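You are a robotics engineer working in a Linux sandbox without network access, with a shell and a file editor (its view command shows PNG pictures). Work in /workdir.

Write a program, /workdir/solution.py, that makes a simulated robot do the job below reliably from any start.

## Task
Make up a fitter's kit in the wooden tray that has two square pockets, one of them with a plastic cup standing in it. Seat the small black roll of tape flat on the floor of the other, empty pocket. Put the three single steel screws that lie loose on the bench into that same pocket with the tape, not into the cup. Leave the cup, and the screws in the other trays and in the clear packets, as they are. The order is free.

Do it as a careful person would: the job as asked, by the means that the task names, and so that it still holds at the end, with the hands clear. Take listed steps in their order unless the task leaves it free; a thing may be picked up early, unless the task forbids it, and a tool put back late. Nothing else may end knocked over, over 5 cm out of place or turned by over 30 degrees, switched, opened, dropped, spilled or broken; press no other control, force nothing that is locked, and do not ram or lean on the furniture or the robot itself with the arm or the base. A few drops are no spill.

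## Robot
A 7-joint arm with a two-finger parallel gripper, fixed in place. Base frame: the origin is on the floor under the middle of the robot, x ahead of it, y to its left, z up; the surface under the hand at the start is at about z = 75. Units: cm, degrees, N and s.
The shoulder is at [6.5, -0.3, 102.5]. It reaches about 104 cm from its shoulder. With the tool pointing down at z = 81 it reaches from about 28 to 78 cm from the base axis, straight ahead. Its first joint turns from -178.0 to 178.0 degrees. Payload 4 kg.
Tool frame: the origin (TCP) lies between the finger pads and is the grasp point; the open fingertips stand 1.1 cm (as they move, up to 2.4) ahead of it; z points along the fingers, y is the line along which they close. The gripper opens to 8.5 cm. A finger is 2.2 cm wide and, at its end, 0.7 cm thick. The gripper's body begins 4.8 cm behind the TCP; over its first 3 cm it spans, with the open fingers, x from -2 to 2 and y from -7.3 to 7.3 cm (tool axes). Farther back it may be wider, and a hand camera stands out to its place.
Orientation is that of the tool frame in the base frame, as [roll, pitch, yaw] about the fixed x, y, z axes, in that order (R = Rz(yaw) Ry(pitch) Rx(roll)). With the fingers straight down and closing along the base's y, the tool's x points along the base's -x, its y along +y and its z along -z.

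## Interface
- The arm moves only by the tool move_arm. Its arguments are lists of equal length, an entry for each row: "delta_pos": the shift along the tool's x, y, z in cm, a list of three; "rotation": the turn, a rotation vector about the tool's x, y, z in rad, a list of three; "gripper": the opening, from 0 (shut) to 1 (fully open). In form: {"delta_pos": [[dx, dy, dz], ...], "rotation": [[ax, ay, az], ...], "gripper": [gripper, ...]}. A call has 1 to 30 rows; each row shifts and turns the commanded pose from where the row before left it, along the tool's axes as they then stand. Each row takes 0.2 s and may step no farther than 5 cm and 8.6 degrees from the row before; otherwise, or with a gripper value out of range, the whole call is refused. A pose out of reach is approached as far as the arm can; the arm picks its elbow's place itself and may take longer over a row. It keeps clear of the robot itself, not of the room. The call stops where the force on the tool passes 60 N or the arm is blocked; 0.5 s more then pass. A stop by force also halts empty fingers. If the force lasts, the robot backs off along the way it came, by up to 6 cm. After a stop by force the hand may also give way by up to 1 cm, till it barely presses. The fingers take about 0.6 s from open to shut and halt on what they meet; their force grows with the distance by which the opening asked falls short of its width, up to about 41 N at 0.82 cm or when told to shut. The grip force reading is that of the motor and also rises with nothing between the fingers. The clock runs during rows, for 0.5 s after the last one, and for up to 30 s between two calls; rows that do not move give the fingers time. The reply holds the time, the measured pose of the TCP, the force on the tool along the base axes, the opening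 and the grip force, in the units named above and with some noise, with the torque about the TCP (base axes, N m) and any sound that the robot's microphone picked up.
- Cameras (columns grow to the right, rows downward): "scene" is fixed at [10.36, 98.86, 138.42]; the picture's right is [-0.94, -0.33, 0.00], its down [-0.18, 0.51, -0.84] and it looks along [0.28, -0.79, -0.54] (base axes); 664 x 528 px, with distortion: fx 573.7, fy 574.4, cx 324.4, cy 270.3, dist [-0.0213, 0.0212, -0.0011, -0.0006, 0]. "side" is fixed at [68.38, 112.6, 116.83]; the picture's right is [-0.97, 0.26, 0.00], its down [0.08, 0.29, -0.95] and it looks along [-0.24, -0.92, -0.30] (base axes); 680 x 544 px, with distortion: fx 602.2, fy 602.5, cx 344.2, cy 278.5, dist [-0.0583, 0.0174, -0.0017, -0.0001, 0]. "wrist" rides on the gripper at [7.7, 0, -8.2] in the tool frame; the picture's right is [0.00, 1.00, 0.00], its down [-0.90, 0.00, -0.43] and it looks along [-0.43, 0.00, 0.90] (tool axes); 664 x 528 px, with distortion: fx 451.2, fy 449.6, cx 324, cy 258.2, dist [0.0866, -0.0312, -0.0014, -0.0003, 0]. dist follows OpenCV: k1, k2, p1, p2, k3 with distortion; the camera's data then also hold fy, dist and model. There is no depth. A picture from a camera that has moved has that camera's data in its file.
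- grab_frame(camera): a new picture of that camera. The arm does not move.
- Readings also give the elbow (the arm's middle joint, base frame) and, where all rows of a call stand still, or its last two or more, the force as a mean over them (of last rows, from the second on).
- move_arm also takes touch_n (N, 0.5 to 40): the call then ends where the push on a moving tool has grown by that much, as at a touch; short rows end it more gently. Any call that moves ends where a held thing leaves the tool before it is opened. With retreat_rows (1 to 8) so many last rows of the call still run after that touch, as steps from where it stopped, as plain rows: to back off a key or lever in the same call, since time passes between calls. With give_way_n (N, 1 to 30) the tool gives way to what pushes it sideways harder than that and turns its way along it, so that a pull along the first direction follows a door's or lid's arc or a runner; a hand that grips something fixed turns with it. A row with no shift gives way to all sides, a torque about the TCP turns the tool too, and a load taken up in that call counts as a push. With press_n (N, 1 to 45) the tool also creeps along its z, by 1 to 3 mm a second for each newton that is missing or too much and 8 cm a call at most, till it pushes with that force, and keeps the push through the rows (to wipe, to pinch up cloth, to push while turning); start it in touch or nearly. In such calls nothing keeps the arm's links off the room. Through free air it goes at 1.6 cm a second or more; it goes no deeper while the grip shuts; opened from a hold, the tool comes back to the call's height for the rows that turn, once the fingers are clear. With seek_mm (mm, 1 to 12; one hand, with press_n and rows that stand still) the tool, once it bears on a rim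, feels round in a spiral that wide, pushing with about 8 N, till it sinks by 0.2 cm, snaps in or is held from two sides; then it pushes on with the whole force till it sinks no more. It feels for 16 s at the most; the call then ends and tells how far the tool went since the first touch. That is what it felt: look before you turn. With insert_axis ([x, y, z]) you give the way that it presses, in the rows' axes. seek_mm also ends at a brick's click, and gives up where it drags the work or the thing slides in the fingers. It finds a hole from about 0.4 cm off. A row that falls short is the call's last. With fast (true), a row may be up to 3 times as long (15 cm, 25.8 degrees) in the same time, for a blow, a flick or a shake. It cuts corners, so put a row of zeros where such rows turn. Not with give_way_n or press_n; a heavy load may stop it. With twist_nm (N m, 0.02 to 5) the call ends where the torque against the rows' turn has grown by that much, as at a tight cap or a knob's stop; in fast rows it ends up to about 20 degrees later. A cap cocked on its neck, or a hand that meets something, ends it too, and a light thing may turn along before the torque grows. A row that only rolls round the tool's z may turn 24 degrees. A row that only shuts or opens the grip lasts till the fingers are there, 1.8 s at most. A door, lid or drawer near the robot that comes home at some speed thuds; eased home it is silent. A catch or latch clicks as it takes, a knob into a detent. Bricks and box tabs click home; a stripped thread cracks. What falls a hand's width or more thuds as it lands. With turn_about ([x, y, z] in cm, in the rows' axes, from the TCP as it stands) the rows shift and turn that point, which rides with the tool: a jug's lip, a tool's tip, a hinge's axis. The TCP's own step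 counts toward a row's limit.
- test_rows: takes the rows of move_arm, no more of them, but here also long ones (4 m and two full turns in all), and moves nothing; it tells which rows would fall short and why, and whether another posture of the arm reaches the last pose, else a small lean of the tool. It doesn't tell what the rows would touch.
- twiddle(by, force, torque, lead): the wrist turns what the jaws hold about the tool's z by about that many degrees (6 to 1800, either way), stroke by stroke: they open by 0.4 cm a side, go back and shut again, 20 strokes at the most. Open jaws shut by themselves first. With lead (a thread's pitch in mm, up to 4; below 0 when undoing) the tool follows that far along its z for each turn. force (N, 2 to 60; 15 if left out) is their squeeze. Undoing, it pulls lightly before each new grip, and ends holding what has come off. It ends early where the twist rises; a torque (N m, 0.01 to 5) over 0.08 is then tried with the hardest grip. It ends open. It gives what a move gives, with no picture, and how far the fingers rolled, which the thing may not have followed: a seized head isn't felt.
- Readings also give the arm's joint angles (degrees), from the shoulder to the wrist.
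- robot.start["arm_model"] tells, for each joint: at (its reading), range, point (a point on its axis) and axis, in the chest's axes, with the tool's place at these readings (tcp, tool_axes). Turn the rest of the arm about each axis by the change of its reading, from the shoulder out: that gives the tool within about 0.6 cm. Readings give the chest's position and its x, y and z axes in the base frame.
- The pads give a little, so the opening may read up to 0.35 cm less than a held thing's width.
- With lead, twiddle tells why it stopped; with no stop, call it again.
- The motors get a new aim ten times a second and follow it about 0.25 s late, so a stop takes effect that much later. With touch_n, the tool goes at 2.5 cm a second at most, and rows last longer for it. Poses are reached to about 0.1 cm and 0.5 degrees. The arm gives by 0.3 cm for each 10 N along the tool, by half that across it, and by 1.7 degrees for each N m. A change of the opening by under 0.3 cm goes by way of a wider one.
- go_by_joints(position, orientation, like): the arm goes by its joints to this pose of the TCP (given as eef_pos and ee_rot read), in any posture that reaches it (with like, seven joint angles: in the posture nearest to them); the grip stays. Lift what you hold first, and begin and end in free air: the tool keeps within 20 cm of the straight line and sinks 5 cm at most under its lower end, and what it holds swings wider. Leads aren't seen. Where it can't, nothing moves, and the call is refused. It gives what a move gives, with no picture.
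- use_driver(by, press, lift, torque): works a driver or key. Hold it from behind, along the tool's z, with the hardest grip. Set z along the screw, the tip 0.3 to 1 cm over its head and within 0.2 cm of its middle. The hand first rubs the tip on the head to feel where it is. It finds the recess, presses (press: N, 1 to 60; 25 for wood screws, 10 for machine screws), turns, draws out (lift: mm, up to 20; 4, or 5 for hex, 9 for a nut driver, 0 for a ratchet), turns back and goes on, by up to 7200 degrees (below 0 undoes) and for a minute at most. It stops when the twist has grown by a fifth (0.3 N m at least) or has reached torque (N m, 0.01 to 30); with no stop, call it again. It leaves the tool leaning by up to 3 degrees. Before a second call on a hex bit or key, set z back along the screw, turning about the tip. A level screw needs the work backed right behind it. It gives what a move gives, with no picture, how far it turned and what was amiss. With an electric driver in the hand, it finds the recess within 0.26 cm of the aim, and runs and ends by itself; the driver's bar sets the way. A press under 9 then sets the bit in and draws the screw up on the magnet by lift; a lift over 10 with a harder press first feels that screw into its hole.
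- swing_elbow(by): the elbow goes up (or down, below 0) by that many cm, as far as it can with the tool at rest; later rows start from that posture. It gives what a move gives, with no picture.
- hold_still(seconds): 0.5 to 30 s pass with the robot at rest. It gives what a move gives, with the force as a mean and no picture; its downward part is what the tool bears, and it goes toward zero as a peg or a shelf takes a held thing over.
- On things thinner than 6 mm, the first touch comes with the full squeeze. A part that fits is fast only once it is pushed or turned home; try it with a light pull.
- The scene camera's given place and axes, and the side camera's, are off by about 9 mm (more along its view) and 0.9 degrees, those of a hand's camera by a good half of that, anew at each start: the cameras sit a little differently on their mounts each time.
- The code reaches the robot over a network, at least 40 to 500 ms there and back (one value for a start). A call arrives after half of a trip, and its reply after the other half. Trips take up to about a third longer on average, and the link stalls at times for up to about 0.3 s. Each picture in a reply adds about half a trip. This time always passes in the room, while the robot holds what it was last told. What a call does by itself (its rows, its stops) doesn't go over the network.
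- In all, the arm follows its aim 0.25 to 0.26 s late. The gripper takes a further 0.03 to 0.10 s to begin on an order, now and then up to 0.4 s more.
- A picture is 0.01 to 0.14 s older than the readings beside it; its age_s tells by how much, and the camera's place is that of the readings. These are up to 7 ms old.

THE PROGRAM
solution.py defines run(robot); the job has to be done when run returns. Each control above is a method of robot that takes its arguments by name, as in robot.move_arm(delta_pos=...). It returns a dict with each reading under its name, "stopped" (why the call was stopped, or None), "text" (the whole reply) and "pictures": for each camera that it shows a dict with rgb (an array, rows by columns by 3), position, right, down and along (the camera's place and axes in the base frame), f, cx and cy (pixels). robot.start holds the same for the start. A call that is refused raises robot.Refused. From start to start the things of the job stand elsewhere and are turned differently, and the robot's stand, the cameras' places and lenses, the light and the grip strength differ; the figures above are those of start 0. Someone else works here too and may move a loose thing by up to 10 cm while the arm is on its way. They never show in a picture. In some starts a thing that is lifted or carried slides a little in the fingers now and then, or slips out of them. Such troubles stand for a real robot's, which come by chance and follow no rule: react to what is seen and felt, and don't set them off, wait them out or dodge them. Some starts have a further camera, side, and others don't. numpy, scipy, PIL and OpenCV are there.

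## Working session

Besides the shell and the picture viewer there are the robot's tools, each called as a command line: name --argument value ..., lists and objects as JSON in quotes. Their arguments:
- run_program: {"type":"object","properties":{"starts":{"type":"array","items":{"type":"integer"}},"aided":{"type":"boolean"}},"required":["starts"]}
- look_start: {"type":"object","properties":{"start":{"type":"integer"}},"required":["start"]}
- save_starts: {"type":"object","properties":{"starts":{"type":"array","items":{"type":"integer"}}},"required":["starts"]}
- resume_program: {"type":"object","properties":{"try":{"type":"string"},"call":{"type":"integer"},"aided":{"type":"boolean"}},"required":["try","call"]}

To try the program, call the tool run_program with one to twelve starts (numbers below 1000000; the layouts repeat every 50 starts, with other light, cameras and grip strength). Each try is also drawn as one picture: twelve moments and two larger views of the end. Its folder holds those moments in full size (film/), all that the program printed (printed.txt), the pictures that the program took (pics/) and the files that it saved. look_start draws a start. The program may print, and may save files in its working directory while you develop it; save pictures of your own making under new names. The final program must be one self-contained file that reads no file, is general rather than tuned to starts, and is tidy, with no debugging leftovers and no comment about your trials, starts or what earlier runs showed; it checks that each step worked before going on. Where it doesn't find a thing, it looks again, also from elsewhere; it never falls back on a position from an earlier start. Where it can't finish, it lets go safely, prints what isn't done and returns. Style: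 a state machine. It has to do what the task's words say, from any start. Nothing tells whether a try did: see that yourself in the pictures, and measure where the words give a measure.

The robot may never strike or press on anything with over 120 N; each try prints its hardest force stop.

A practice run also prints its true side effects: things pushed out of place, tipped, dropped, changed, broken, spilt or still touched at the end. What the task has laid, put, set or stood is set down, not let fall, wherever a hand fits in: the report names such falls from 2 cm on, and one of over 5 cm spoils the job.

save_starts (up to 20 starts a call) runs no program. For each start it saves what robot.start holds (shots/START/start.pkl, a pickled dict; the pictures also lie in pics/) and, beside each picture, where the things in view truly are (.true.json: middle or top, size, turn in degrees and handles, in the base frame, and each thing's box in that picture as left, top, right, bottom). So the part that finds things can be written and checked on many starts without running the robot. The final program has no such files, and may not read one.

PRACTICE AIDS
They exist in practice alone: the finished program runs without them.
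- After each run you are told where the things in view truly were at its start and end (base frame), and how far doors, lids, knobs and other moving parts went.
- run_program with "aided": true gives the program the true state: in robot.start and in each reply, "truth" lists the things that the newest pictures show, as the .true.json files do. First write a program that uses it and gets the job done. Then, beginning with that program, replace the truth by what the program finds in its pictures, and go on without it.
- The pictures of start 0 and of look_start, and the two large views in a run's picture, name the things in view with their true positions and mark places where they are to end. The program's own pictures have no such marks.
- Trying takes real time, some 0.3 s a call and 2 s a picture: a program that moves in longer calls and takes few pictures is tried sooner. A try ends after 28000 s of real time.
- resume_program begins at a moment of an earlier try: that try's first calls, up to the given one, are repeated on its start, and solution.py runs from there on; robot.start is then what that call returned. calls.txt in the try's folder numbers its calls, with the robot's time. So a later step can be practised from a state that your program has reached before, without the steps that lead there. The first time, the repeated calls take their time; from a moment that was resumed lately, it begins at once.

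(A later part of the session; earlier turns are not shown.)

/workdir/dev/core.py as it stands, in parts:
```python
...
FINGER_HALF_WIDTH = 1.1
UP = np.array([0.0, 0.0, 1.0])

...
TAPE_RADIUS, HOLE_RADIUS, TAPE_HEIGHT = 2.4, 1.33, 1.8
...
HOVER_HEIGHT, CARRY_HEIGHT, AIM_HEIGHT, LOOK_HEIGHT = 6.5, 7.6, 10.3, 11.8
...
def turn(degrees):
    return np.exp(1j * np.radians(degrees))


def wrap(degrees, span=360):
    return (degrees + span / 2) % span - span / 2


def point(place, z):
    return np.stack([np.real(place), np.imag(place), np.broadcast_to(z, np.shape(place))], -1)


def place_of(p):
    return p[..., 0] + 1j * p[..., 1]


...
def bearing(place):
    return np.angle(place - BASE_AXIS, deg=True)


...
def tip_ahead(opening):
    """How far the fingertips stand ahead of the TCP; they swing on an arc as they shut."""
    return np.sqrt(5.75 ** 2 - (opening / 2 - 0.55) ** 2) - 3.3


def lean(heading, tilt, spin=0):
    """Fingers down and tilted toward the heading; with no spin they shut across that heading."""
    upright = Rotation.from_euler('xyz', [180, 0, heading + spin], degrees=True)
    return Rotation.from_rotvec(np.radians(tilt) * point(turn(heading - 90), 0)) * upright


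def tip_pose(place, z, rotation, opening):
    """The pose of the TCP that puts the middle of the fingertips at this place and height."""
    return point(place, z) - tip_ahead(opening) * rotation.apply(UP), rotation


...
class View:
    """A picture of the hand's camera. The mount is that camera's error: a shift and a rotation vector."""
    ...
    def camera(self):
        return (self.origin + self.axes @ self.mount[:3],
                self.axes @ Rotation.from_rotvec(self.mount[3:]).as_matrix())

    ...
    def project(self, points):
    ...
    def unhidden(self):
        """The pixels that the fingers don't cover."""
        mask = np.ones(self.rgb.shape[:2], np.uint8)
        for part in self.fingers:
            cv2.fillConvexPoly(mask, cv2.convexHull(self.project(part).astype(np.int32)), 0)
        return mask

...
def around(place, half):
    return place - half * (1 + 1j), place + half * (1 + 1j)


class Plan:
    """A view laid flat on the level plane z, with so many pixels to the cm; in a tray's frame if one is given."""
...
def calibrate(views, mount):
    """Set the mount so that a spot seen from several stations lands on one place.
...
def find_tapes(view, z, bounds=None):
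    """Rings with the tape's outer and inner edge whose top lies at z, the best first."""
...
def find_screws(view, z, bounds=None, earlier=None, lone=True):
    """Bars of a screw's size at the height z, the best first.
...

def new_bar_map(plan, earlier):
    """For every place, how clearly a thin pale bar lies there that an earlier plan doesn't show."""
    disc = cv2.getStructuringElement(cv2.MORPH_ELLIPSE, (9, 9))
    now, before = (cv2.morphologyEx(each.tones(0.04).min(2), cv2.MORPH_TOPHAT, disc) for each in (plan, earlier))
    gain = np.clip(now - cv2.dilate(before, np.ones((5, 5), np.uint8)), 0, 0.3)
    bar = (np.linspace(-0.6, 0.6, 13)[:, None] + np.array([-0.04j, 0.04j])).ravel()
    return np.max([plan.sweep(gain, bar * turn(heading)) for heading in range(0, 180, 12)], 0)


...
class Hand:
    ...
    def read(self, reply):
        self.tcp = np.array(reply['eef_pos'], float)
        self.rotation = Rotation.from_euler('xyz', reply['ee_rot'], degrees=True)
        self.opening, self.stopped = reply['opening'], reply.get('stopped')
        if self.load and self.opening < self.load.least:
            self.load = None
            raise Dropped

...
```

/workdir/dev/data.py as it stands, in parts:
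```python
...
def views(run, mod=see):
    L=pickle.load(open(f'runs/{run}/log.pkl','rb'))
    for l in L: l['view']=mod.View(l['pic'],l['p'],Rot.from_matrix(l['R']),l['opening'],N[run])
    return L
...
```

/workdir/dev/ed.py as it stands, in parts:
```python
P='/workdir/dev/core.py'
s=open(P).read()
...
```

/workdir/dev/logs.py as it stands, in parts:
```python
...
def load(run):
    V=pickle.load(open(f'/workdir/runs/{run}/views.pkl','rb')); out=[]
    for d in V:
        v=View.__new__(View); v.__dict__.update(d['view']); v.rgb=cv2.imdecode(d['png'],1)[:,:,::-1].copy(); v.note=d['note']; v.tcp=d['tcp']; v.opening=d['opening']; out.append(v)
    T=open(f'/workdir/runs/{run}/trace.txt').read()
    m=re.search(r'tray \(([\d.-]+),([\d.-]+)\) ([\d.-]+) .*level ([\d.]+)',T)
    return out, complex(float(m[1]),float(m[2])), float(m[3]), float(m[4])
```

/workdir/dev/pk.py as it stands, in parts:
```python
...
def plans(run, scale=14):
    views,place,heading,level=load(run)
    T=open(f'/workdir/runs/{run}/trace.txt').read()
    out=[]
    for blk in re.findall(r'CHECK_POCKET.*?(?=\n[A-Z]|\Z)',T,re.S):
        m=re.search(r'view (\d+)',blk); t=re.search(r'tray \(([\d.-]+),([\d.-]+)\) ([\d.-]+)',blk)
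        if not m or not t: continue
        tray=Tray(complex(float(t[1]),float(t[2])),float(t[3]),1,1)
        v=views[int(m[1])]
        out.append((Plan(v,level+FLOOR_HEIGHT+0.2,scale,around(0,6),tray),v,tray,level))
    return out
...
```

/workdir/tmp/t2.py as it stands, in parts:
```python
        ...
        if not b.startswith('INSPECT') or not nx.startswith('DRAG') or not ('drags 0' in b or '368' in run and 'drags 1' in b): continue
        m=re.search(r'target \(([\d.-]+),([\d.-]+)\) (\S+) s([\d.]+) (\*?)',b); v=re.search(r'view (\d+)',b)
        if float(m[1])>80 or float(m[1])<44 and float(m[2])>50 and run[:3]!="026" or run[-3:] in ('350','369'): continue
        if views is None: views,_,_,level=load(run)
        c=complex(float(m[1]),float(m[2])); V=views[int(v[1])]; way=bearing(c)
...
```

```bash
cd /workdir; cat > dev/plain.py <<'E'
import sys, json, glob, pickle, os
sys.path.insert(0,'/workdir/dev')
from core import *
from PIL import Image
def load_plain(run):
    """Views of a run of the plain program, rebuilt from its pictures."""
    fs=sorted(glob.glob(f'/workdir/runs/{run}/pics/*_wrist.png'))[1:]
    mount=np.zeros(6); V=[]
    A=np.array([[0,1,0],[-0.903,0,-0.43],[-0.43,0,0.903]]).T
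    for f in fs:
        p=json.load(open(f[:-4]+'.json')); p['rgb']=np.array(Image.open(f).convert('RGB'))
        C=np.array([p[k] for k in ('right','down','along')]).T
        R=Rotation.from_matrix(C@A.T); tcp=np.array(p['position'])-R.apply([7.7,0,-8.2])
        v=View(p,tcp,R,8.5,mount); v.name=os.path.basename(f)[:3]; v.tcp=tcp; v.rot=R; V.append(v)
    c=f'/workdir/tmp/cal_{run}.pkl'
    if os.path.exists(c): level,m=pickle.load(open(c,'rb')); mount[:]=m
    else:
        level,n=calibrate(V[:7],mount); pickle.dump((level,mount.copy()),open(c,'wb'))
    return V,level
E
cat > dev/t_relief.py <<'E'
import sys,time; sys.path.insert(0,'/workdir/dev')
from plain import *
def relief(view, others, level, place, half=8):
    plan = Plan(view, level, 8, around(place, half))
    origin = view.camera()[0]
    ground = point(plan.places, level)
    mine = plan.tones(0.08).mean(2)
    smooth = lambda a: cv2.GaussianBlur(a, (0, 0), 0.35 * plan.scale)
    a = mine - smooth(mine); va = smooth(a * a)
    heights = np.arange(-0.4, 4.7, 0.2); agree = []
    logs = [(o, np.log(cv2.GaussianBlur(o.rgb, (0, 0), 0.7) + np.float32(20)).mean(2), o.unhidden()) for o in others]
    for h in heights:
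        pts = ground + (origin - ground) * h / (origin[2] - level)
        each = []
        for o, tones, mask in logs:
            px = o.project(pts).astype(np.float32)
            t = cv2.remap(tones, px, None, cv2.INTER_LINEAR, borderMode=cv2.BORDER_REPLICATE)
            seen = cv2.remap(mask, px, None, cv2.INTER_NEAREST)
            b = t - smooth(t)
            each.append(seen * smooth(a * b) / np.sqrt((va + 1e-3) * (smooth(b * b) + 1e-3)))
        agree.append(np.sort(each, 0)[-3:].mean(0))
    agree = np.array(agree)
    best = heights[agree.argmax(0)]; top = agree.max(0); flat = agree[heights < 0.5].max(0)
    return plan, best, top, flat, va
if __name__=='__main__':
    V,level=load_plain('031_start48'); print(level)
    v=[x for x in V if x.name=='086'][0]
    t=time.time(); plan,best,top,flat,va=relief(v,V[:7],level,44.4+30.9j); print(time.time()-t)
    cm=lambda a,lo,hi: cv2.applyColorMap((np.clip((a-lo)/(hi-lo),0,1)*255).astype(np.uint8),cv2.COLORMAP_TURBO)[:,:,::-1]
    ok=(top>0.6)&(top>flat+0.2)&(plan.seen>0)
    tiles=[plan.rgb,cm(best,-0.4,4.6),cm(top,0,1),cm(top-flat,0,1),cm(np.sqrt(va),0,0.3),cm(best,-0.4,4.6)*ok[...,None]]
    tiles=[cv2.resize(x,None,fx=3.5,fy=3.5,interpolation=cv2.INTER_NEAREST) for x in tiles]
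    Image.fromarray(np.vstack([np.hstack(tiles[:3]),np.hstack(tiles[3:])])).save('/tmp/relief.png')
E
python3 dev/t_relief.py
```

```text
75.1488364766735
0.38945722579956055
```

View /tmp/relief.png

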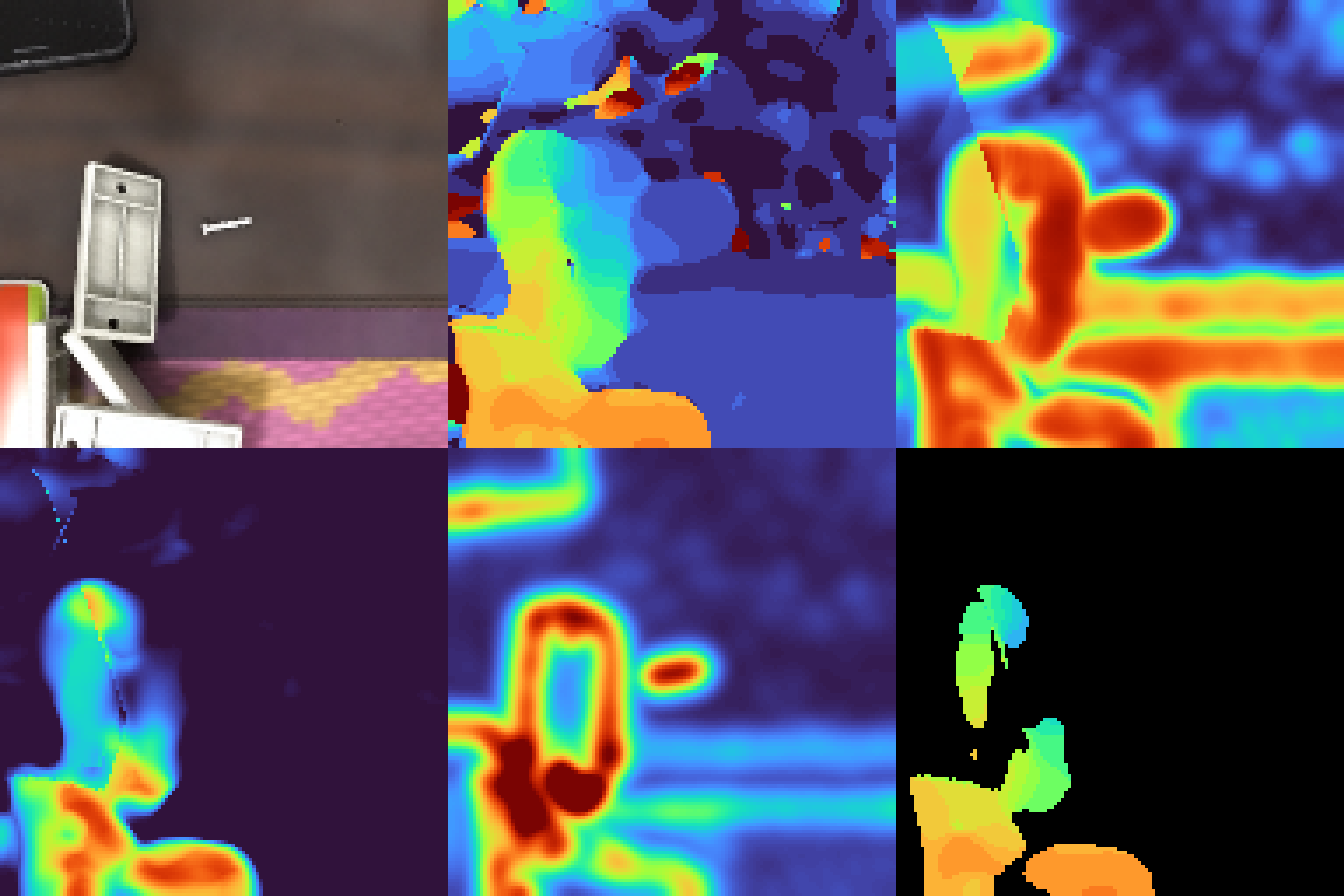

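```bash
cd /workdir; python3 - <<'E'
s=open('dev/core.py').read()
new='''def find_obstacles(view, others, level, place):
    """Points on the edges of what stands up round a place.

    A spot's height is the one at which the other views show its pattern too.
    """
    plan = Plan(view, level, 8, around(place, 12))
    ground, origin = point(plan.places, level), view.camera()[0]
    upward = (origin - ground) / (origin[2] - level)
    local_mean = lambda field: cv2.GaussianBlur(field, (0, 0), 0.35 * plan.scale)

    def pattern(seer, height):
        pixels = seer.project(ground + height * upward).astype(np.float32)
        tone = np.log(cv2.remap(seer.rgb, pixels, None, cv2.INTER_LINEAR).mean(2, np.float32) + 20)
        detail = cv2.GaussianBlur(tone, (0, 0), 0.7) - local_mean(tone)
        seen = cv2.erode(cv2.remap(seer.unhidden(), pixels, None, cv2.INTER_NEAREST), np.ones((9, 9), np.uint8))
        return detail * seen, np.sqrt(local_mean(detail ** 2) + 1e-3)

    heights, (mine, contrast) = np.arange(-0.4, 5.7, 0.2), pattern(view, 0)
    likeness = [[local_mean(mine * theirs) / (contrast * strength)
                 for theirs, strength in (pattern(other, height) for other in others)] for height in heights]
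    likeness = np.sort(likeness, 1)[:, -2:].mean(1)
    raised = likeness.max(0) > np.maximum(0.7, likeness[heights < 0.5].max(0) + 0.05)
    raised &= np.hypot(*np.gradient(mine, 1 / plan.scale)) > 0.6
    return (ground + heights[likeness.argmax(0)][..., None] * upward)[raised]


def finger_room(obstacles, poses, opening):
    """The least gap between the obstacles and the fingers in these poses, leaving out a few stray points."""
    gaps = np.full(len(obstacles), np.inf)
    for tcp, rotation in poses:
        x, y, z = ((obstacles - tcp) @ rotation.as_matrix()).T
        behind = tip_ahead(opening) - z
        outside = opening / 2 + np.interp(behind, [0, 2.6, 4.2, 4.6], [0.75, 1.9, 2, 4.6])
        gaps = np.minimum(gaps, np.max([np.abs(x) - FINGER_HALF_WIDTH, np.abs(y) - outside, -behind], 0))
    return np.sort(np.r_[gaps, [AMPLE_ROOM] * 6])[5]


def new_bar_map('''
s=s.replace('def new_bar_map(',new,1)
s=s.replace("UP = np.array","LEAST_ROOM, AMPLE_ROOM = 0.2, 1.0\nUP = np.array",1)
open('dev/core.py','w').write(s)
E
cat > dev/t_room.py <<'E'
import sys,time,re,os; sys.path.insert(0,'/workdir/dev')
from plain import *
import core, logs
cv2.setNumThreads(1)
def cases(run):
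    if os.path.exists(f'/workdir/runs/{run}/views.pkl'):
        V,_,_,level=logs.load(run)
        T=open(f'/workdir/runs/{run}/trace.txt').read()
        others=[v for v in V if v.note=='survey']
        for m in re.finditer(r'view (\d+)\n  target \(([\d.-]+),([\d.-]+)\) ([\d.-]+) .*\n(GRIP_TAPE|PINCH_SCREW|DRAG_SCREW)',T):
            yield m[1],V[int(m[1])],others,level,complex(float(m[2]),float(m[3])),float(m[4]),m[5]
    else:
        V,level=load_plain(run)
        for v in V[7:]:
            tip=v.tcp+tip_ahead(8.5)*v.rot.apply(UP); p=place_of(tip)
            if abs(tip[2]-level-LOOK_HEIGHT)>0.6: continue
            p=p+2*turn(bearing(p))
            t=[s for s in find_tapes(v,level+1.7,around(p,7)) if s.score>0.5 and abs(s.place-p)<3]
            if t: yield v.name,v,V[:7],level,t[0].place,0,'GRIP_TAPE'; continue
            t=[s for s in find_screws(v,level+0.1,around(p,7)) if s.score>0.15 and abs(s.place-p)<3]
            if t: yield v.name,v,V[:7],level,t[0].place,t[0].heading,'PINCH_SCREW'
def gaps(ob,level,place,heading,kind):
    way=bearing(place)
    if kind=='GRIP_TAPE':
        ob=ob[np.abs(place_of(ob)-place)>TAPE_RADIUS+0.6]
        return [finger_room(ob,[tip_pose(place+0.5*turn(way+s),level+h,lean(way+s,12),4.8) for h in (0.8,2,3)],6.8) for s in (0,-45,45,-80,80)]
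    rot=lean(way,0,wrap(heading+90-way,180))
    return [finger_room(ob,[tip_pose(place,level-0.2,rot,2.9)],2.9)]
if __name__=='__main__':
    out=[]
    for run in sys.argv[2:]:
        try:
            for name,v,others,level,place,heading,kind in cases(run):
                t=time.process_time(); ob=find_obstacles(v,others,level,place); t=time.process_time()-t
                g=gaps(ob,level,place,heading,kind)
                print(run,name,kind,np.round(place,1),len(ob),np.round(g,2),'%.1fs'%t,flush=True)
                pl=Plan(v,level,16,around(place,10))
                out.append(dict(run=run,name=name,kind=kind,place=place,heading=heading,level=level,ob=ob,g=g,rgb=pl.rgb,origin=v.camera()[0]))
        except Exception as e: print(run,'ERR',repr(e))
    pickle.dump(out,open(sys.argv[1],'wb'))
E
python3 dev/t_room.py tmp/room_a.pkl 031_start48 029_start32 029_start42 027_start400
```

```text
031_start48 031 GRIP_TAPE (33.2+46.7j) 243 [1. 1. 1. 1. 1.] 1.2s
031_start48 059 PINCH_SCREW (37.6+48.3j) 0 [1.] 0.7s
031_start48 086 PINCH_SCREW (44.4+30.9j) 1707 [0.01] 0.8s
031_start48 098 PINCH_SCREW (44.4+30.9j) 518 [-1.] 0.8s
031_start48 108 PINCH_SCREW (42.1+31.1j) 356 [1.] 0.7s
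031_start48 136 PINCH_SCREW (23.1+43.5j) 0 [1.] 0.7s
029_start32 032 GRIP_TAPE (32.7+41.2j) 204 [1. 1. 1. 1. 1.] 0.8s
029_start32 061 PINCH_SCREW (25.2+53j) 0 [1.] 0.7s
029_start32 088 PINCH_SCREW (39.2+54j) 0 [1.] 0.8s
029_start32 114 PINCH_SCREW (45.2+33.6j) 1415 [1.] 1.1s
029_start42 031 GRIP_TAPE (36.1+33.1j) 662 [1. 1. 1. 1. 1.] 0.9s
029_start42 059 PINCH_SCREW (33.3+50j) 0 [1.] 0.8s
029_start42 086 PINCH_SCREW (24.4+49j) 0 [1.] 0.7s
029_start42 112 PINCH_SCREW (41.6+32j) 1440 [1.] 0.7s
027_start400 7 GRIP_TAPE (24.1+48.2j) 201 [1. 1. 1. 1. 1.] 0.8s
027_start400 10 PINCH_SCREW (37.6+54.6j) 0 [1.] 0.9s
027_start400 18 PINCH_SCREW (68.8+14.1j) 1146 [1.] 0.8s
027_start400 21 PINCH_SCREW (33+55.1j) 3 [1.] 0.9s
027_start400 24 PINCH_SCREW (25.8+33.5j) 0 [1.] 0.9s
```

```bash
cd /workdir; cat > dev/v_room.py <<'E'
import sys,pickle; sys.path.insert(0,'/workdir/dev')
from plain import *
def tile(c):
    im=c['rgb'].copy(); o=c['origin']; ob=c['ob']
    if len(ob):
        g=o+(ob-o)*((c['level']-o[2])/(ob[:,2]-o[2]))[:,None]
        idx=(place_of(g)-c['place']+10+10j)*16
        col=cv2.applyColorMap((np.clip((ob[:,2]-c['level'])/5,0,1)*255).astype(np.uint8)[:,None],cv2.COLORMAP_TURBO)[:,0,::-1]
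        for p,k in zip(idx,col):
            if 0<=p.real<319 and 0<=p.imag<319: im[int(p.real):int(p.real)+2,int(p.imag):int(p.imag)+2]=k
    cv2.putText(im,'%s %s'%(c['run'],c['name']),(3,14),0,0.45,(0,255,0),1); cv2.putText(im,str(np.round(c['g'],1)),(3,312),0,0.45,(0,255,0),1)
    return im
def sheet(C,f,n=5):
    T=[tile(c) for c in C]; T+=[np.zeros_like(T[0])]*(-len(T)%n)
    Image.fromarray(np.vstack([np.hstack(T[i:i+n]) for i in range(0,len(T),n)])).save(f)
E
python3 - <<'E'
import sys; sys.path.insert(0,'/workdir/dev')
from v_room import *
C=pickle.load(open('/workdir/tmp/room_a.pkl','rb'))
sheet([c for c in C if len(c['ob'])>300][:8],'/tmp/room.png',4)
Image.open('/tmp/room.png').resize((1920,960)).save('/tmp/room.png')
E
```

```text
Traceback (most recent call last):
  File "<stdin>", line 4, in <module>
  File "/workdir/dev/v_room.py", line 15, in sheet
    Image.fromarray(np.vstack([np.hstack(T[i:i+n]) for i in range(0,len(T),n)])).save(f)
                    ~~~~~~~~~^^^^^^^^^^^^^^^^^^^^^^^^^^^^^^^^^^^^^^^^^^^^^^^^^^
ValueError: all the input array dimensions except for the concatenation axis must match exactly, but along dimension 1, the array at index 0 has size 1281 and the array at index 1 has size 1280
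```

View /tmp/room.png

```text
The path /tmp/room.png does not exist. Please provide a valid path.
```

```bash
cd /workdir; sed -i "s/im=c\['rgb'\].copy()/im=c['rgb'][:320,:320].copy()/" dev/v_room.py; python3 - <<'E'
import sys; sys.path.insert(0,'/workdir/dev')
from v_room import *
C=pickle.load(open('/workdir/tmp/room_a.pkl','rb'))
sheet([c for c in C if len(c['ob'])>300][:8],'/tmp/room.png',4)
Image.open('/tmp/room.png').resize((1920,960)).save('/tmp/room.png')
E
```

```text
(no output)
```

View /tmp/room.png

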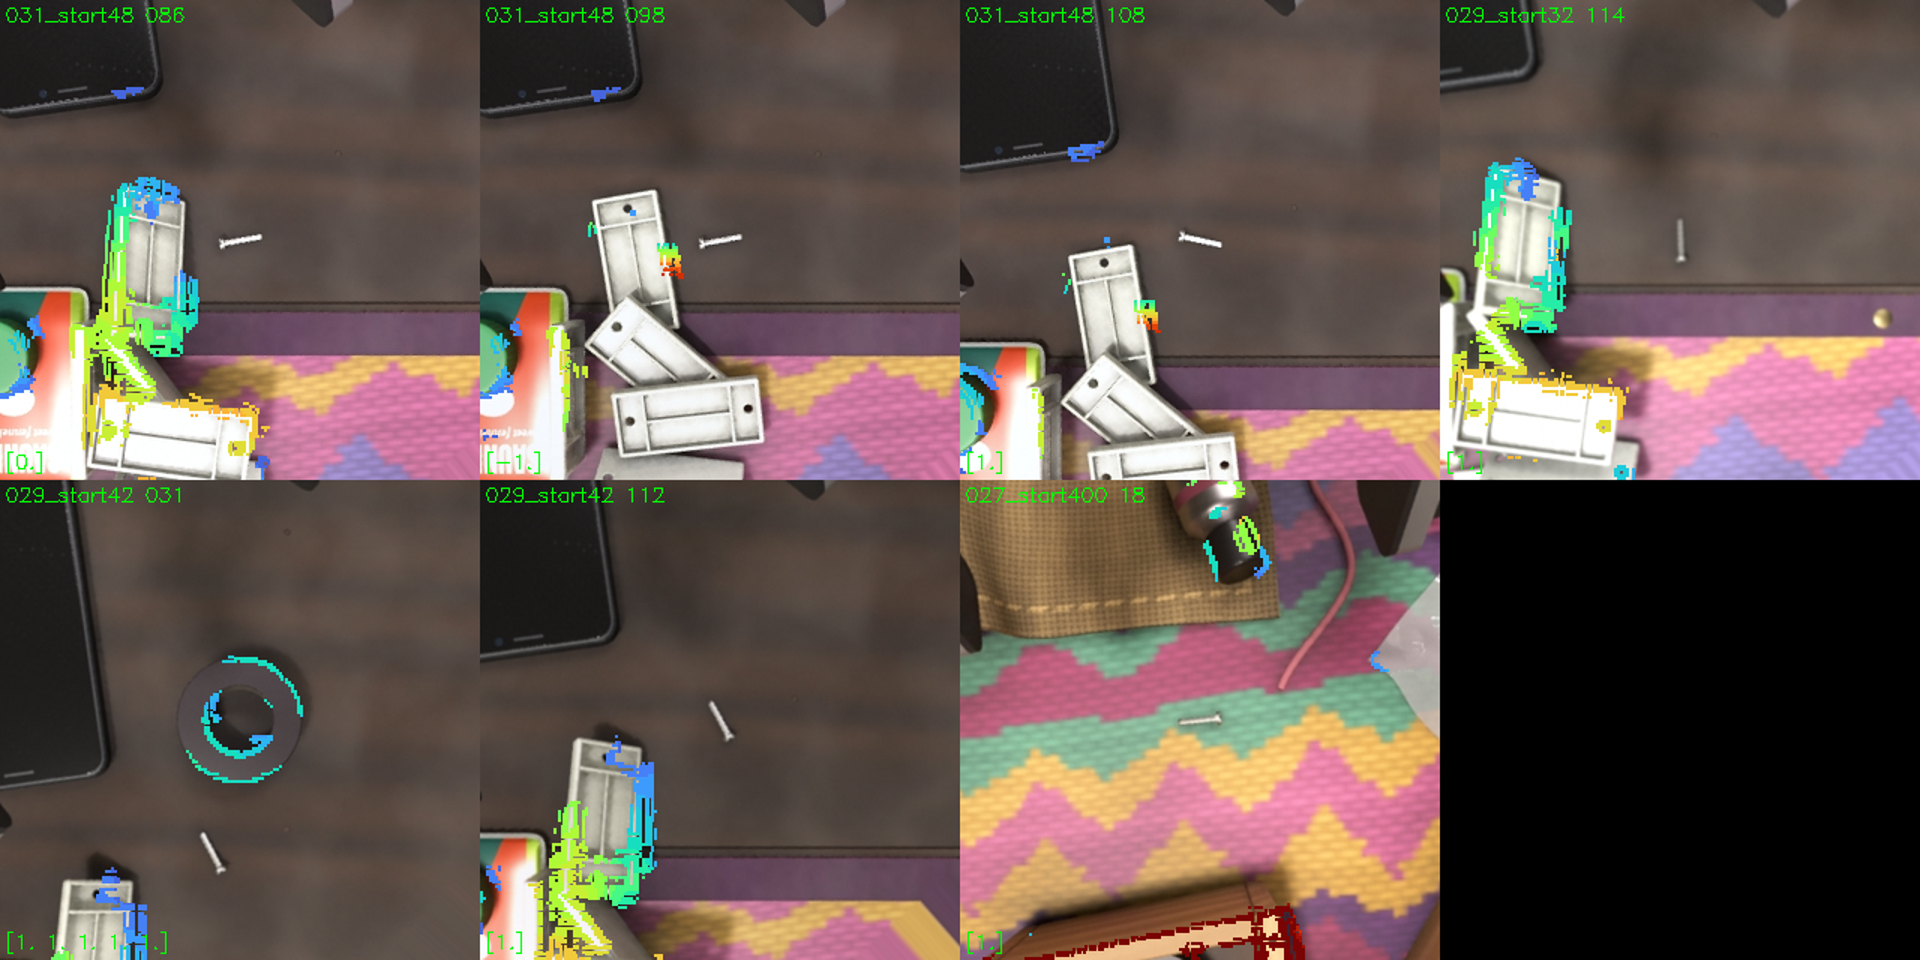

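```bash
cd /workdir; python3 - <<'E'
s=open('dev/core.py').read()
a=s.index("    def pattern(seer, height):"); b=s.index("def finger_room(")
s=s[:a]+'''    def pattern(seer, height):
        pixels = seer.project(ground + height * upward).astype(np.float32)
        tone = np.log(cv2.remap(seer.rgb, pixels, None, cv2.INTER_LINEAR).mean(2, np.float32) + 20)
        detail = cv2.GaussianBlur(tone, (0, 0), 0.7) - local_mean(tone)
        seen = cv2.erode(cv2.remap(seer.unhidden(), pixels, None, cv2.INTER_NEAREST), np.ones((9, 9), np.uint8))
        return detail * seen, np.sqrt(local_mean(detail ** 2) + 1e-3), seen

    def likeness_at(height):
        theirs = [pattern(other, height) for other in others]
        alike = [np.maximum(local_mean(mine * detail) / (contrast * strength), 0) ** 2 for detail, strength, _ in theirs]
        return sum(alike) / np.maximum(sum(seen for *_, seen in theirs), 3)

    mine, contrast, _ = pattern(view, 0)
    heights = np.arange(-0.4, 5.7, 0.2)
    likeness = np.array([likeness_at(height) for height in heights])
    raised = likeness.max(0) > np.maximum(0.35, likeness[heights < 0.5].max(0) + 0.05)
    raised &= np.hypot(*np.gradient(mine, 1 / plan.scale)) > 0.6
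    return (ground + heights[likeness.argmax(0)][..., None] * upward)[raised]


'''+s[b:]
open('dev/core.py','w').write(s)
E
python3 dev/t_room.py tmp/room_a.pkl 031_start48 029_start32 029_start42 027_start400 | grep -v " 0 \[1"; python3 - <<'E'
import sys; sys.path.insert(0,'/workdir/dev')
from v_room import *
C=pickle.load(open('/workdir/tmp/room_a.pkl','rb'))
sheet([c for c in C if len(c['ob'])>300][:8],'/tmp/room.png',4)
Image.open('/tmp/room.png').resize((1600,800)).save('/tmp/room.png')
E
```

```text
031_start48 031 GRIP_TAPE (33.2+46.7j) 255 [1. 1. 1. 1. 1.] 0.8s
031_start48 086 PINCH_SCREW (44.4+30.9j) 1831 [-0.67] 0.7s
031_start48 098 PINCH_SCREW (44.4+30.9j) 612 [-0.92] 0.8s
031_start48 108 PINCH_SCREW (42.1+31.1j) 451 [0.67] 0.9s
029_start32 032 GRIP_TAPE (32.7+41.2j) 199 [1. 1. 1. 1. 1.] 0.9s
029_start32 114 PINCH_SCREW (45.2+33.6j) 1591 [1.] 1.0s
029_start42 031 GRIP_TAPE (36.1+33.1j) 656 [1. 1. 1. 1. 1.] 1.0s
029_start42 112 PINCH_SCREW (41.6+32j) 1568 [1.] 0.9s
027_start400 7 GRIP_TAPE (24.1+48.2j) 217 [1. 1. 1. 1. 1.] 0.8s
027_start400 18 PINCH_SCREW (68.8+14.1j) 1299 [1.] 0.9s
027_start400 21 PINCH_SCREW (33+55.1j) 4 [1.] 0.8s
```

View /tmp/room.png

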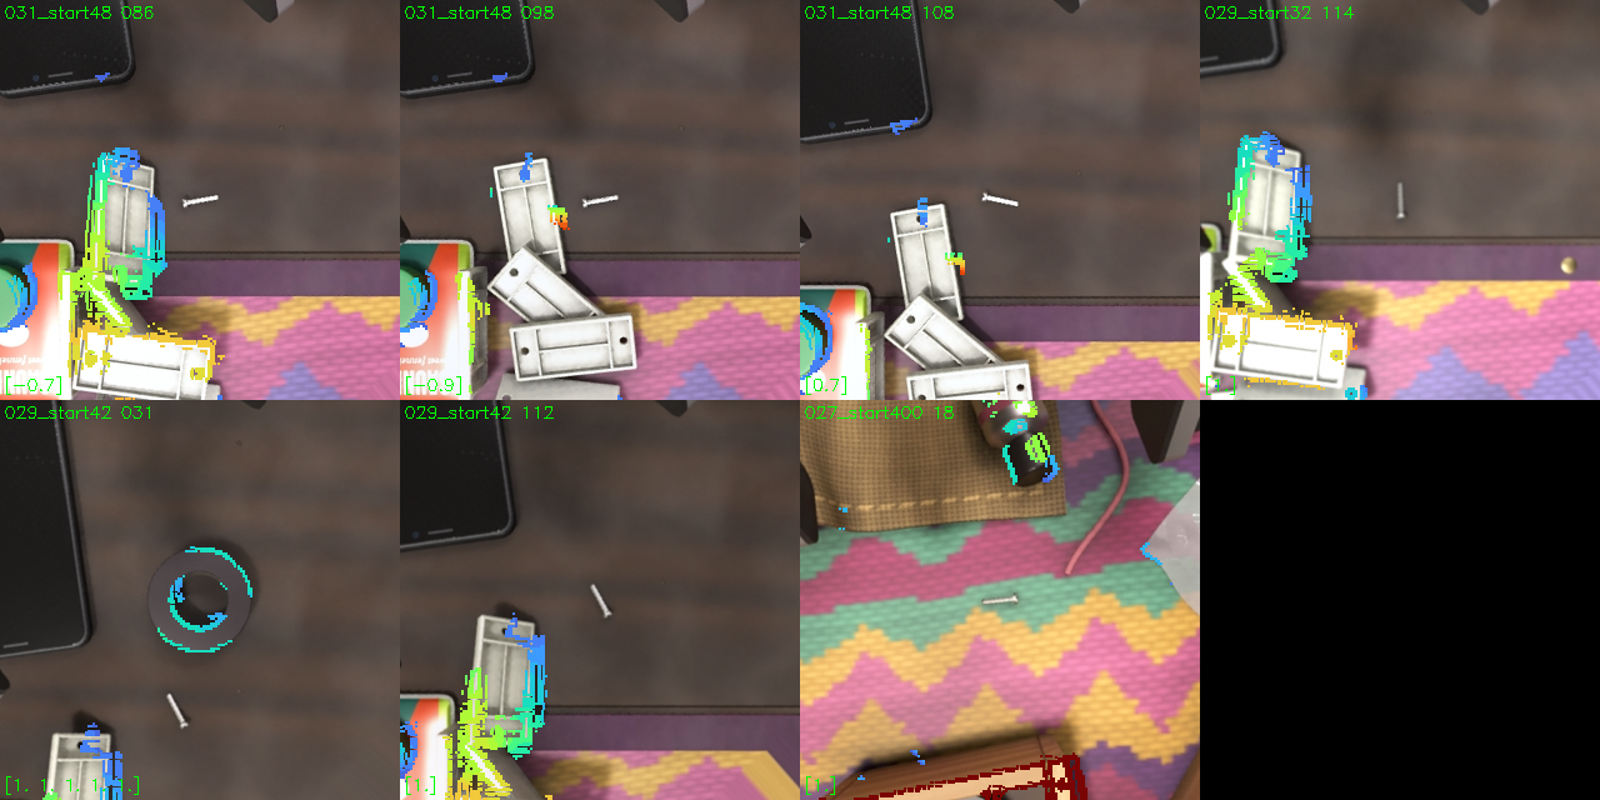

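```bash
cd /workdir; python3 - <<'E'
s=open('dev/core.py').read()
a=s.index("    raised = likeness.max(0) >"); b=s.index("def finger_room(")
s=s[:a]+'''    best = heights[likeness.argmax(0)]
    raised = (best > 0.5) & (likeness.max(0) > np.maximum(0.35, likeness[heights < 0.3].max(0) + 0.05))
    on_an_edge = np.hypot(*np.gradient(mine, 1 / plan.scale)) > 0.6
    return (ground + best[..., None] * upward)[raised & on_an_edge]


'''+s[b:]
open('dev/core.py','w').write(s)
E
R=$(ls runs | grep -E "^(01[6-9]|02[0-9]|031)_"); echo $R | wc -w
A=$(echo $R | tr ' ' '\n' | awk 'NR%2'); B=$(echo $R | tr ' ' '\n' | awk 'NR%2==0')
OMP_NUM_THREADS=1 OPENBLAS_NUM_THREADS=1 python3 dev/t_room.py tmp/room_a.pkl $A > tmp/room_a.txt 2>&1 &
OMP_NUM_THREADS=1 OPENBLAS_NUM_THREADS=1 python3 dev/t_room.py tmp/room_b.pkl $B > tmp/room_b.txt 2>&1; wait; cat tmp/room_[ab].txt | wc -l; cat tmp/room_[ab].txt | grep -v -E "\[1\.\]|\[1\. 1\. 1\. 1\. 1\.\]" | sort
```

```text
118
796
016_start17 17 PINCH_SCREW (27.2+33.7j) 41 [-0.8] 0.7s
017_start62 7 GRIP_TAPE (42.7+33.9j) 1731 [0.87 0.6  1.   1.   1.  ] 0.8s
018_start110 21 DRAG_SCREW (79.2+5.7j) 1047 [0.42] 0.7s
019_start103 8 GRIP_TAPE (65.8+35.6j) 882 [ 0.58 -0.34  0.49  0.78  0.34] 0.8s
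019_start69 9 GRIP_TAPE (70.6+10.9j) 776 [ 1.    1.    1.   -0.17 -0.23] 0.9s
020_start203 44 DRAG_SCREW (81.9+12.6j) 395 [-1.1] 0.9s
020_start203 76 DRAG_SCREW (87.1+8.1j) 684 [-1.03] 0.9s
020_start207 69 DRAG_SCREW (76.4+11.4j) 1680 [-1.] 0.7s
021_start212 7 GRIP_TAPE (42.8+34j) 2354 [-0.23  0.74  0.55  1.    1.  ] 0.9s
024_start307 8 GRIP_TAPE (65.2+24.4j) 1138 [ 1.    1.   -0.09  0.79  0.37] 0.7s
024_start316 62 PINCH_SCREW (65.3+12.5j) 678 [0.5] 0.8s
024_start316 78 PINCH_SCREW (64.8+9.5j) 397 [0.15] 0.9s
024_start318 8 GRIP_TAPE (74.8+10.4j) 840 [1.   1.   1.   0.12 0.08] 0.8s
025_start350 111 DRAG_SCREW (72+32j) 1298 [-1.09] 0.6s
025_start350 112 DRAG_SCREW (71.6+32j) 1317 [-1.06] 0.6s
025_start350 113 PINCH_SCREW (71.7+32.1j) 1221 [-1.09] 0.7s
025_start350 114 PINCH_SCREW (71.7+32j) 1142 [-1.09] 0.7s
025_start350 115 PINCH_SCREW (71.6+32j) 1139 [-1.07] 0.6s
025_start350 116 PINCH_SCREW (71.7+32j) 1199 [-1.09] 0.6s
025_start350 117 PINCH_SCREW (71.7+32j) 1229 [-1.08] 0.6s
025_start350 118 PINCH_SCREW (71.7+32.1j) 1264 [-1.06] 0.7s
025_start350 20 PINCH_SCREW (54.8+21j) 1885 [0.7] 0.6s
025_start350 21 PINCH_SCREW (54.5+23.6j) 2358 [-0.08] 0.6s
025_start350 38 DRAG_SCREW (64.3+21.5j) 449 [0.8] 0.6s
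025_start350 43 DRAG_SCREW (92.1+34.9j) 3556 [-1.09] 0.6s
025_start350 44 DRAG_SCREW (92+34.9j) 2941 [-1.09] 0.6s
025_start350 45 PINCH_SCREW (92+34.8j) 2945 [-1.09] 0.6s
025_start350 46 PINCH_SCREW (92+34.8j) 2884 [-1.09] 0.6s
025_start350 47 PINCH_SCREW (92+34.8j) 2874 [-1.09] 0.6s
025_start350 48 PINCH_SCREW (92+34.8j) 2735 [-1.09] 0.6s
025_start350 49 PINCH_SCREW (92+34.8j) 2812 [-1.09] 0.6s
025_start350 50 PINCH_SCREW (92+34.7j) 2693 [-1.09] 0.6s
025_start350 51 DRAG_SCREW (94.6+33.5j) 1711 [-1.07] 0.6s
025_start350 60 DRAG_SCREW (86.9+33.3j) 3609 [-1.05] 0.6s
025_start350 61 DRAG_SCREW (85.1+32.9j) 3776 [-1.] 0.6s
025_start350 62 PINCH_SCREW (85.1+32.8j) 2810 [0.01] 0.7s
025_start350 63 PINCH_SCREW (85.2+32.9j) 2812 [-0.03] 0.8s
025_start350 64 PINCH_SCREW (84.4+34.6j) 3213 [-0.97] 0.8s
025_start350 65 PINCH_SCREW (84.4+34.5j) 2181 [-0.44] 0.6s
025_start350 66 PINCH_SCREW (84.3+34.5j) 1887 [-0.34] 0.6s
025_start350 67 PINCH_SCREW (84.3+34.4j) 1654 [-0.3] 0.7s
025_start350 68 DRAG_SCREW (94.6+33.5j) 918 [-0.59] 0.8s
025_start350 74 PINCH_SCREW (54.5+23.5j) 1950 [0.16] 0.8s
025_start350 90 PINCH_SCREW (60.3+26.8j) 752 [0.88] 0.8s
025_start350 91 PINCH_SCREW (59.9+27.8j) 468 [0.71] 0.8s
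025_start350 92 DRAG_SCREW (59.9+27.8j) 568 [0.51] 0.8s
025_start350 93 PINCH_SCREW (59.9+27.8j) 526 [0.63] 0.8s
025_start350 94 DRAG_SCREW (59.9+27.6j) 639 [0.5] 0.8s
025_start354 49 PINCH_SCREW (65.7+25.1j) 1097 [0.45] 0.7s
025_start354 65 PINCH_SCREW (66.8+22.7j) 1233 [0.04] 0.7s
025_start361 34 PINCH_SCREW (67.2+17.6j) 2529 [0.99] 0.7s
025_start366 28 PINCH_SCREW (67.3+20.3j) 2762 [0.47] 0.7s
025_start366 49 PINCH_SCREW (76.2+7.6j) 1449 [-0.85] 0.7s
025_start366 68 PINCH_SCREW (76.1+7.6j) 1382 [-0.68] 0.7s
025_start366 88 DRAG_SCREW (76.2+7.5j) 1546 [-0.94] 0.6s
025_start369 131 PINCH_SCREW (60.3+30.5j) 587 [0.86] 0.7s
025_start369 132 DRAG_SCREW (60.4+30.5j) 523 [0.86] 0.6s
025_start369 25 PINCH_SCREW (61.1+24.6j) 822 [-0.26] 0.7s
025_start369 41 PINCH_SCREW (59.5+30.4j) 1158 [-0.66] 0.8s
025_start369 42 DRAG_SCREW (59.5+30.4j) 1405 [-0.86] 0.8s
025_start369 43 PINCH_SCREW (59.5+30.4j) 1405 [-0.93] 0.7s
025_start369 44 PINCH_SCREW (56.9+29.8j) 1594 [-1.07] 0.7s
025_start369 45 DRAG_SCREW (56+29.7j) 847 [-0.93] 0.7s
025_start369 46 PINCH_SCREW (54.3+31.9j) 830 [-1.07] 0.7s
025_start369 51 PINCH_SCREW (54.9+28j) 884 [0.5] 0.9s
025_start369 52 PINCH_SCREW (55.6+29.6j) 868 [-0.44] 0.7s
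025_start369 53 PINCH_SCREW (53.8+31.4j) 841 [-0.64] 0.8s
025_start369 54 DRAG_SCREW (53.6+31.4j) 669 [0.17] 0.7s
025_start369 55 PINCH_SCREW (55.9+29.6j) 736 [-0.91] 0.7s
025_start369 56 PINCH_SCREW (53.6+31.4j) 841 [-0.74] 0.7s
025_start369 57 DRAG_SCREW (53.3+31.4j) 604 [0.58] 0.8s
025_start369 58 PINCH_SCREW (53.7+32.4j) 675 [-0.07] 0.8s
025_start369 73 PINCH_SCREW (65.6+26j) 1600 [-0.35] 0.7s
025_start369 76 PINCH_SCREW (46.4+27.8j) 738 [-0.47] 0.6s
025_start369 82 PINCH_SCREW (42.2+28.4j) 572 [-0.94] 0.6s
026_start351 45 PINCH_SCREW (68+20.9j) 2477 [0.48] 0.6s
026_start362 7 GRIP_TAPE (42.7+33.9j) 2354 [0.87 0.62 1.   1.   1.  ] 0.9s
026_start363 21 PINCH_SCREW (30.4+37.2j) 23 [-0.8] 0.8s
026_start367 25 PINCH_SCREW (62.1+29.2j) 1026 [0.38] 0.8s
026_start368 30 PINCH_SCREW (71.5+16.9j) 588 [0.32] 0.9s
026_start368 31 DRAG_SCREW (71.5+16.8j) 491 [0.48] 1.0s
026_start368 32 PINCH_SCREW (69.7+18.6j) 376 [-0.38] 1.0s
026_start368 33 DRAG_SCREW (69.6+18.9j) 385 [-0.27] 0.9s
026_start368 51 PINCH_SCREW (61+14.8j) 698 [-0.64] 0.9s
026_start368 52 DRAG_SCREW (61+14.7j) 578 [-0.29] 1.0s
026_start368 53 PINCH_SCREW (61+14.8j) 557 [-0.36] 0.9s
026_start368 54 PINCH_SCREW (63.3+14.2j) 459 [-0.34] 0.9s
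026_start368 55 PINCH_SCREW (60.9+14.7j) 502 [-0.62] 0.9s
026_start368 56 DRAG_SCREW (61+14.9j) 624 [-0.57] 0.9s
026_start368 57 PINCH_SCREW (61+14.8j) 598 [-0.52] 0.9s
026_start368 58 PINCH_SCREW (60.8+15j) 662 [-0.8] 0.9s
026_start368 74 PINCH_SCREW (71+15.7j) 471 [0.87] 1.0s
026_start368 94 PINCH_SCREW (67.7+19j) 316 [-0.09] 1.0s
027_start411 23 PINCH_SCREW (70.6+10.1j) 1237 [0.92] 0.9s
031_start47 033 GRIP_TAPE (40.6+31.4j) 1407 [-0.35  1.    0.5   1.    1.  ] 0.9s
031_start48 086 PINCH_SCREW (44.4+30.9j) 1992 [-0.77] 0.6s
031_start48 098 PINCH_SCREW (44.4+30.9j) 760 [-0.92] 0.7s
031_start48 108 PINCH_SCREW (42.1+31.1j) 531 [0.67] 0.7s
```

```bash
cd /workdir; python3 - <<'E'
import sys; sys.path.insert(0,'/workdir/dev')
from v_room import *
C=pickle.load(open('/workdir/tmp/room_a.pkl','rb'))+pickle.load(open('/workdir/tmp/room_b.pkl','rb'))
want=[('016_start17','17'),('026_start363','21'),('021_start212','7'),('017_start62','7'),('031_start47','033'),('031_start48','086'),('019_start103','8'),('024_start316','78'),('025_start366','49'),('025_start369','25')]
sheet([c for w in want for c in C if (c['run'],c['name'])==w],'/tmp/room.png',5)
Image.open('/tmp/room.png').resize((2000,800)).save('/tmp/room.png')
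print(sorted((len(c['ob'][abs(place_of(c['ob'])-c['place'])<1.4]),c['run'],c['name']) for c in C if c['kind']!='GRIP_TAPE' and c['place'].real<48 and len(c['ob']))[-12:])
E
```

```text
[(0, '029_start42', '112'), (0, '029_start43', '060'), (0, '031_start45', '100'), (0, '031_start46', '077'), (0, '031_start48', '086'), (0, '031_start48', '098'), (0, '031_start48', '108'), (0, '031_start49', '123'), (13, '025_start369', '76'), (18, '016_start17', '17'), (23, '026_start363', '21'), (31, '025_start369', '82')]
```

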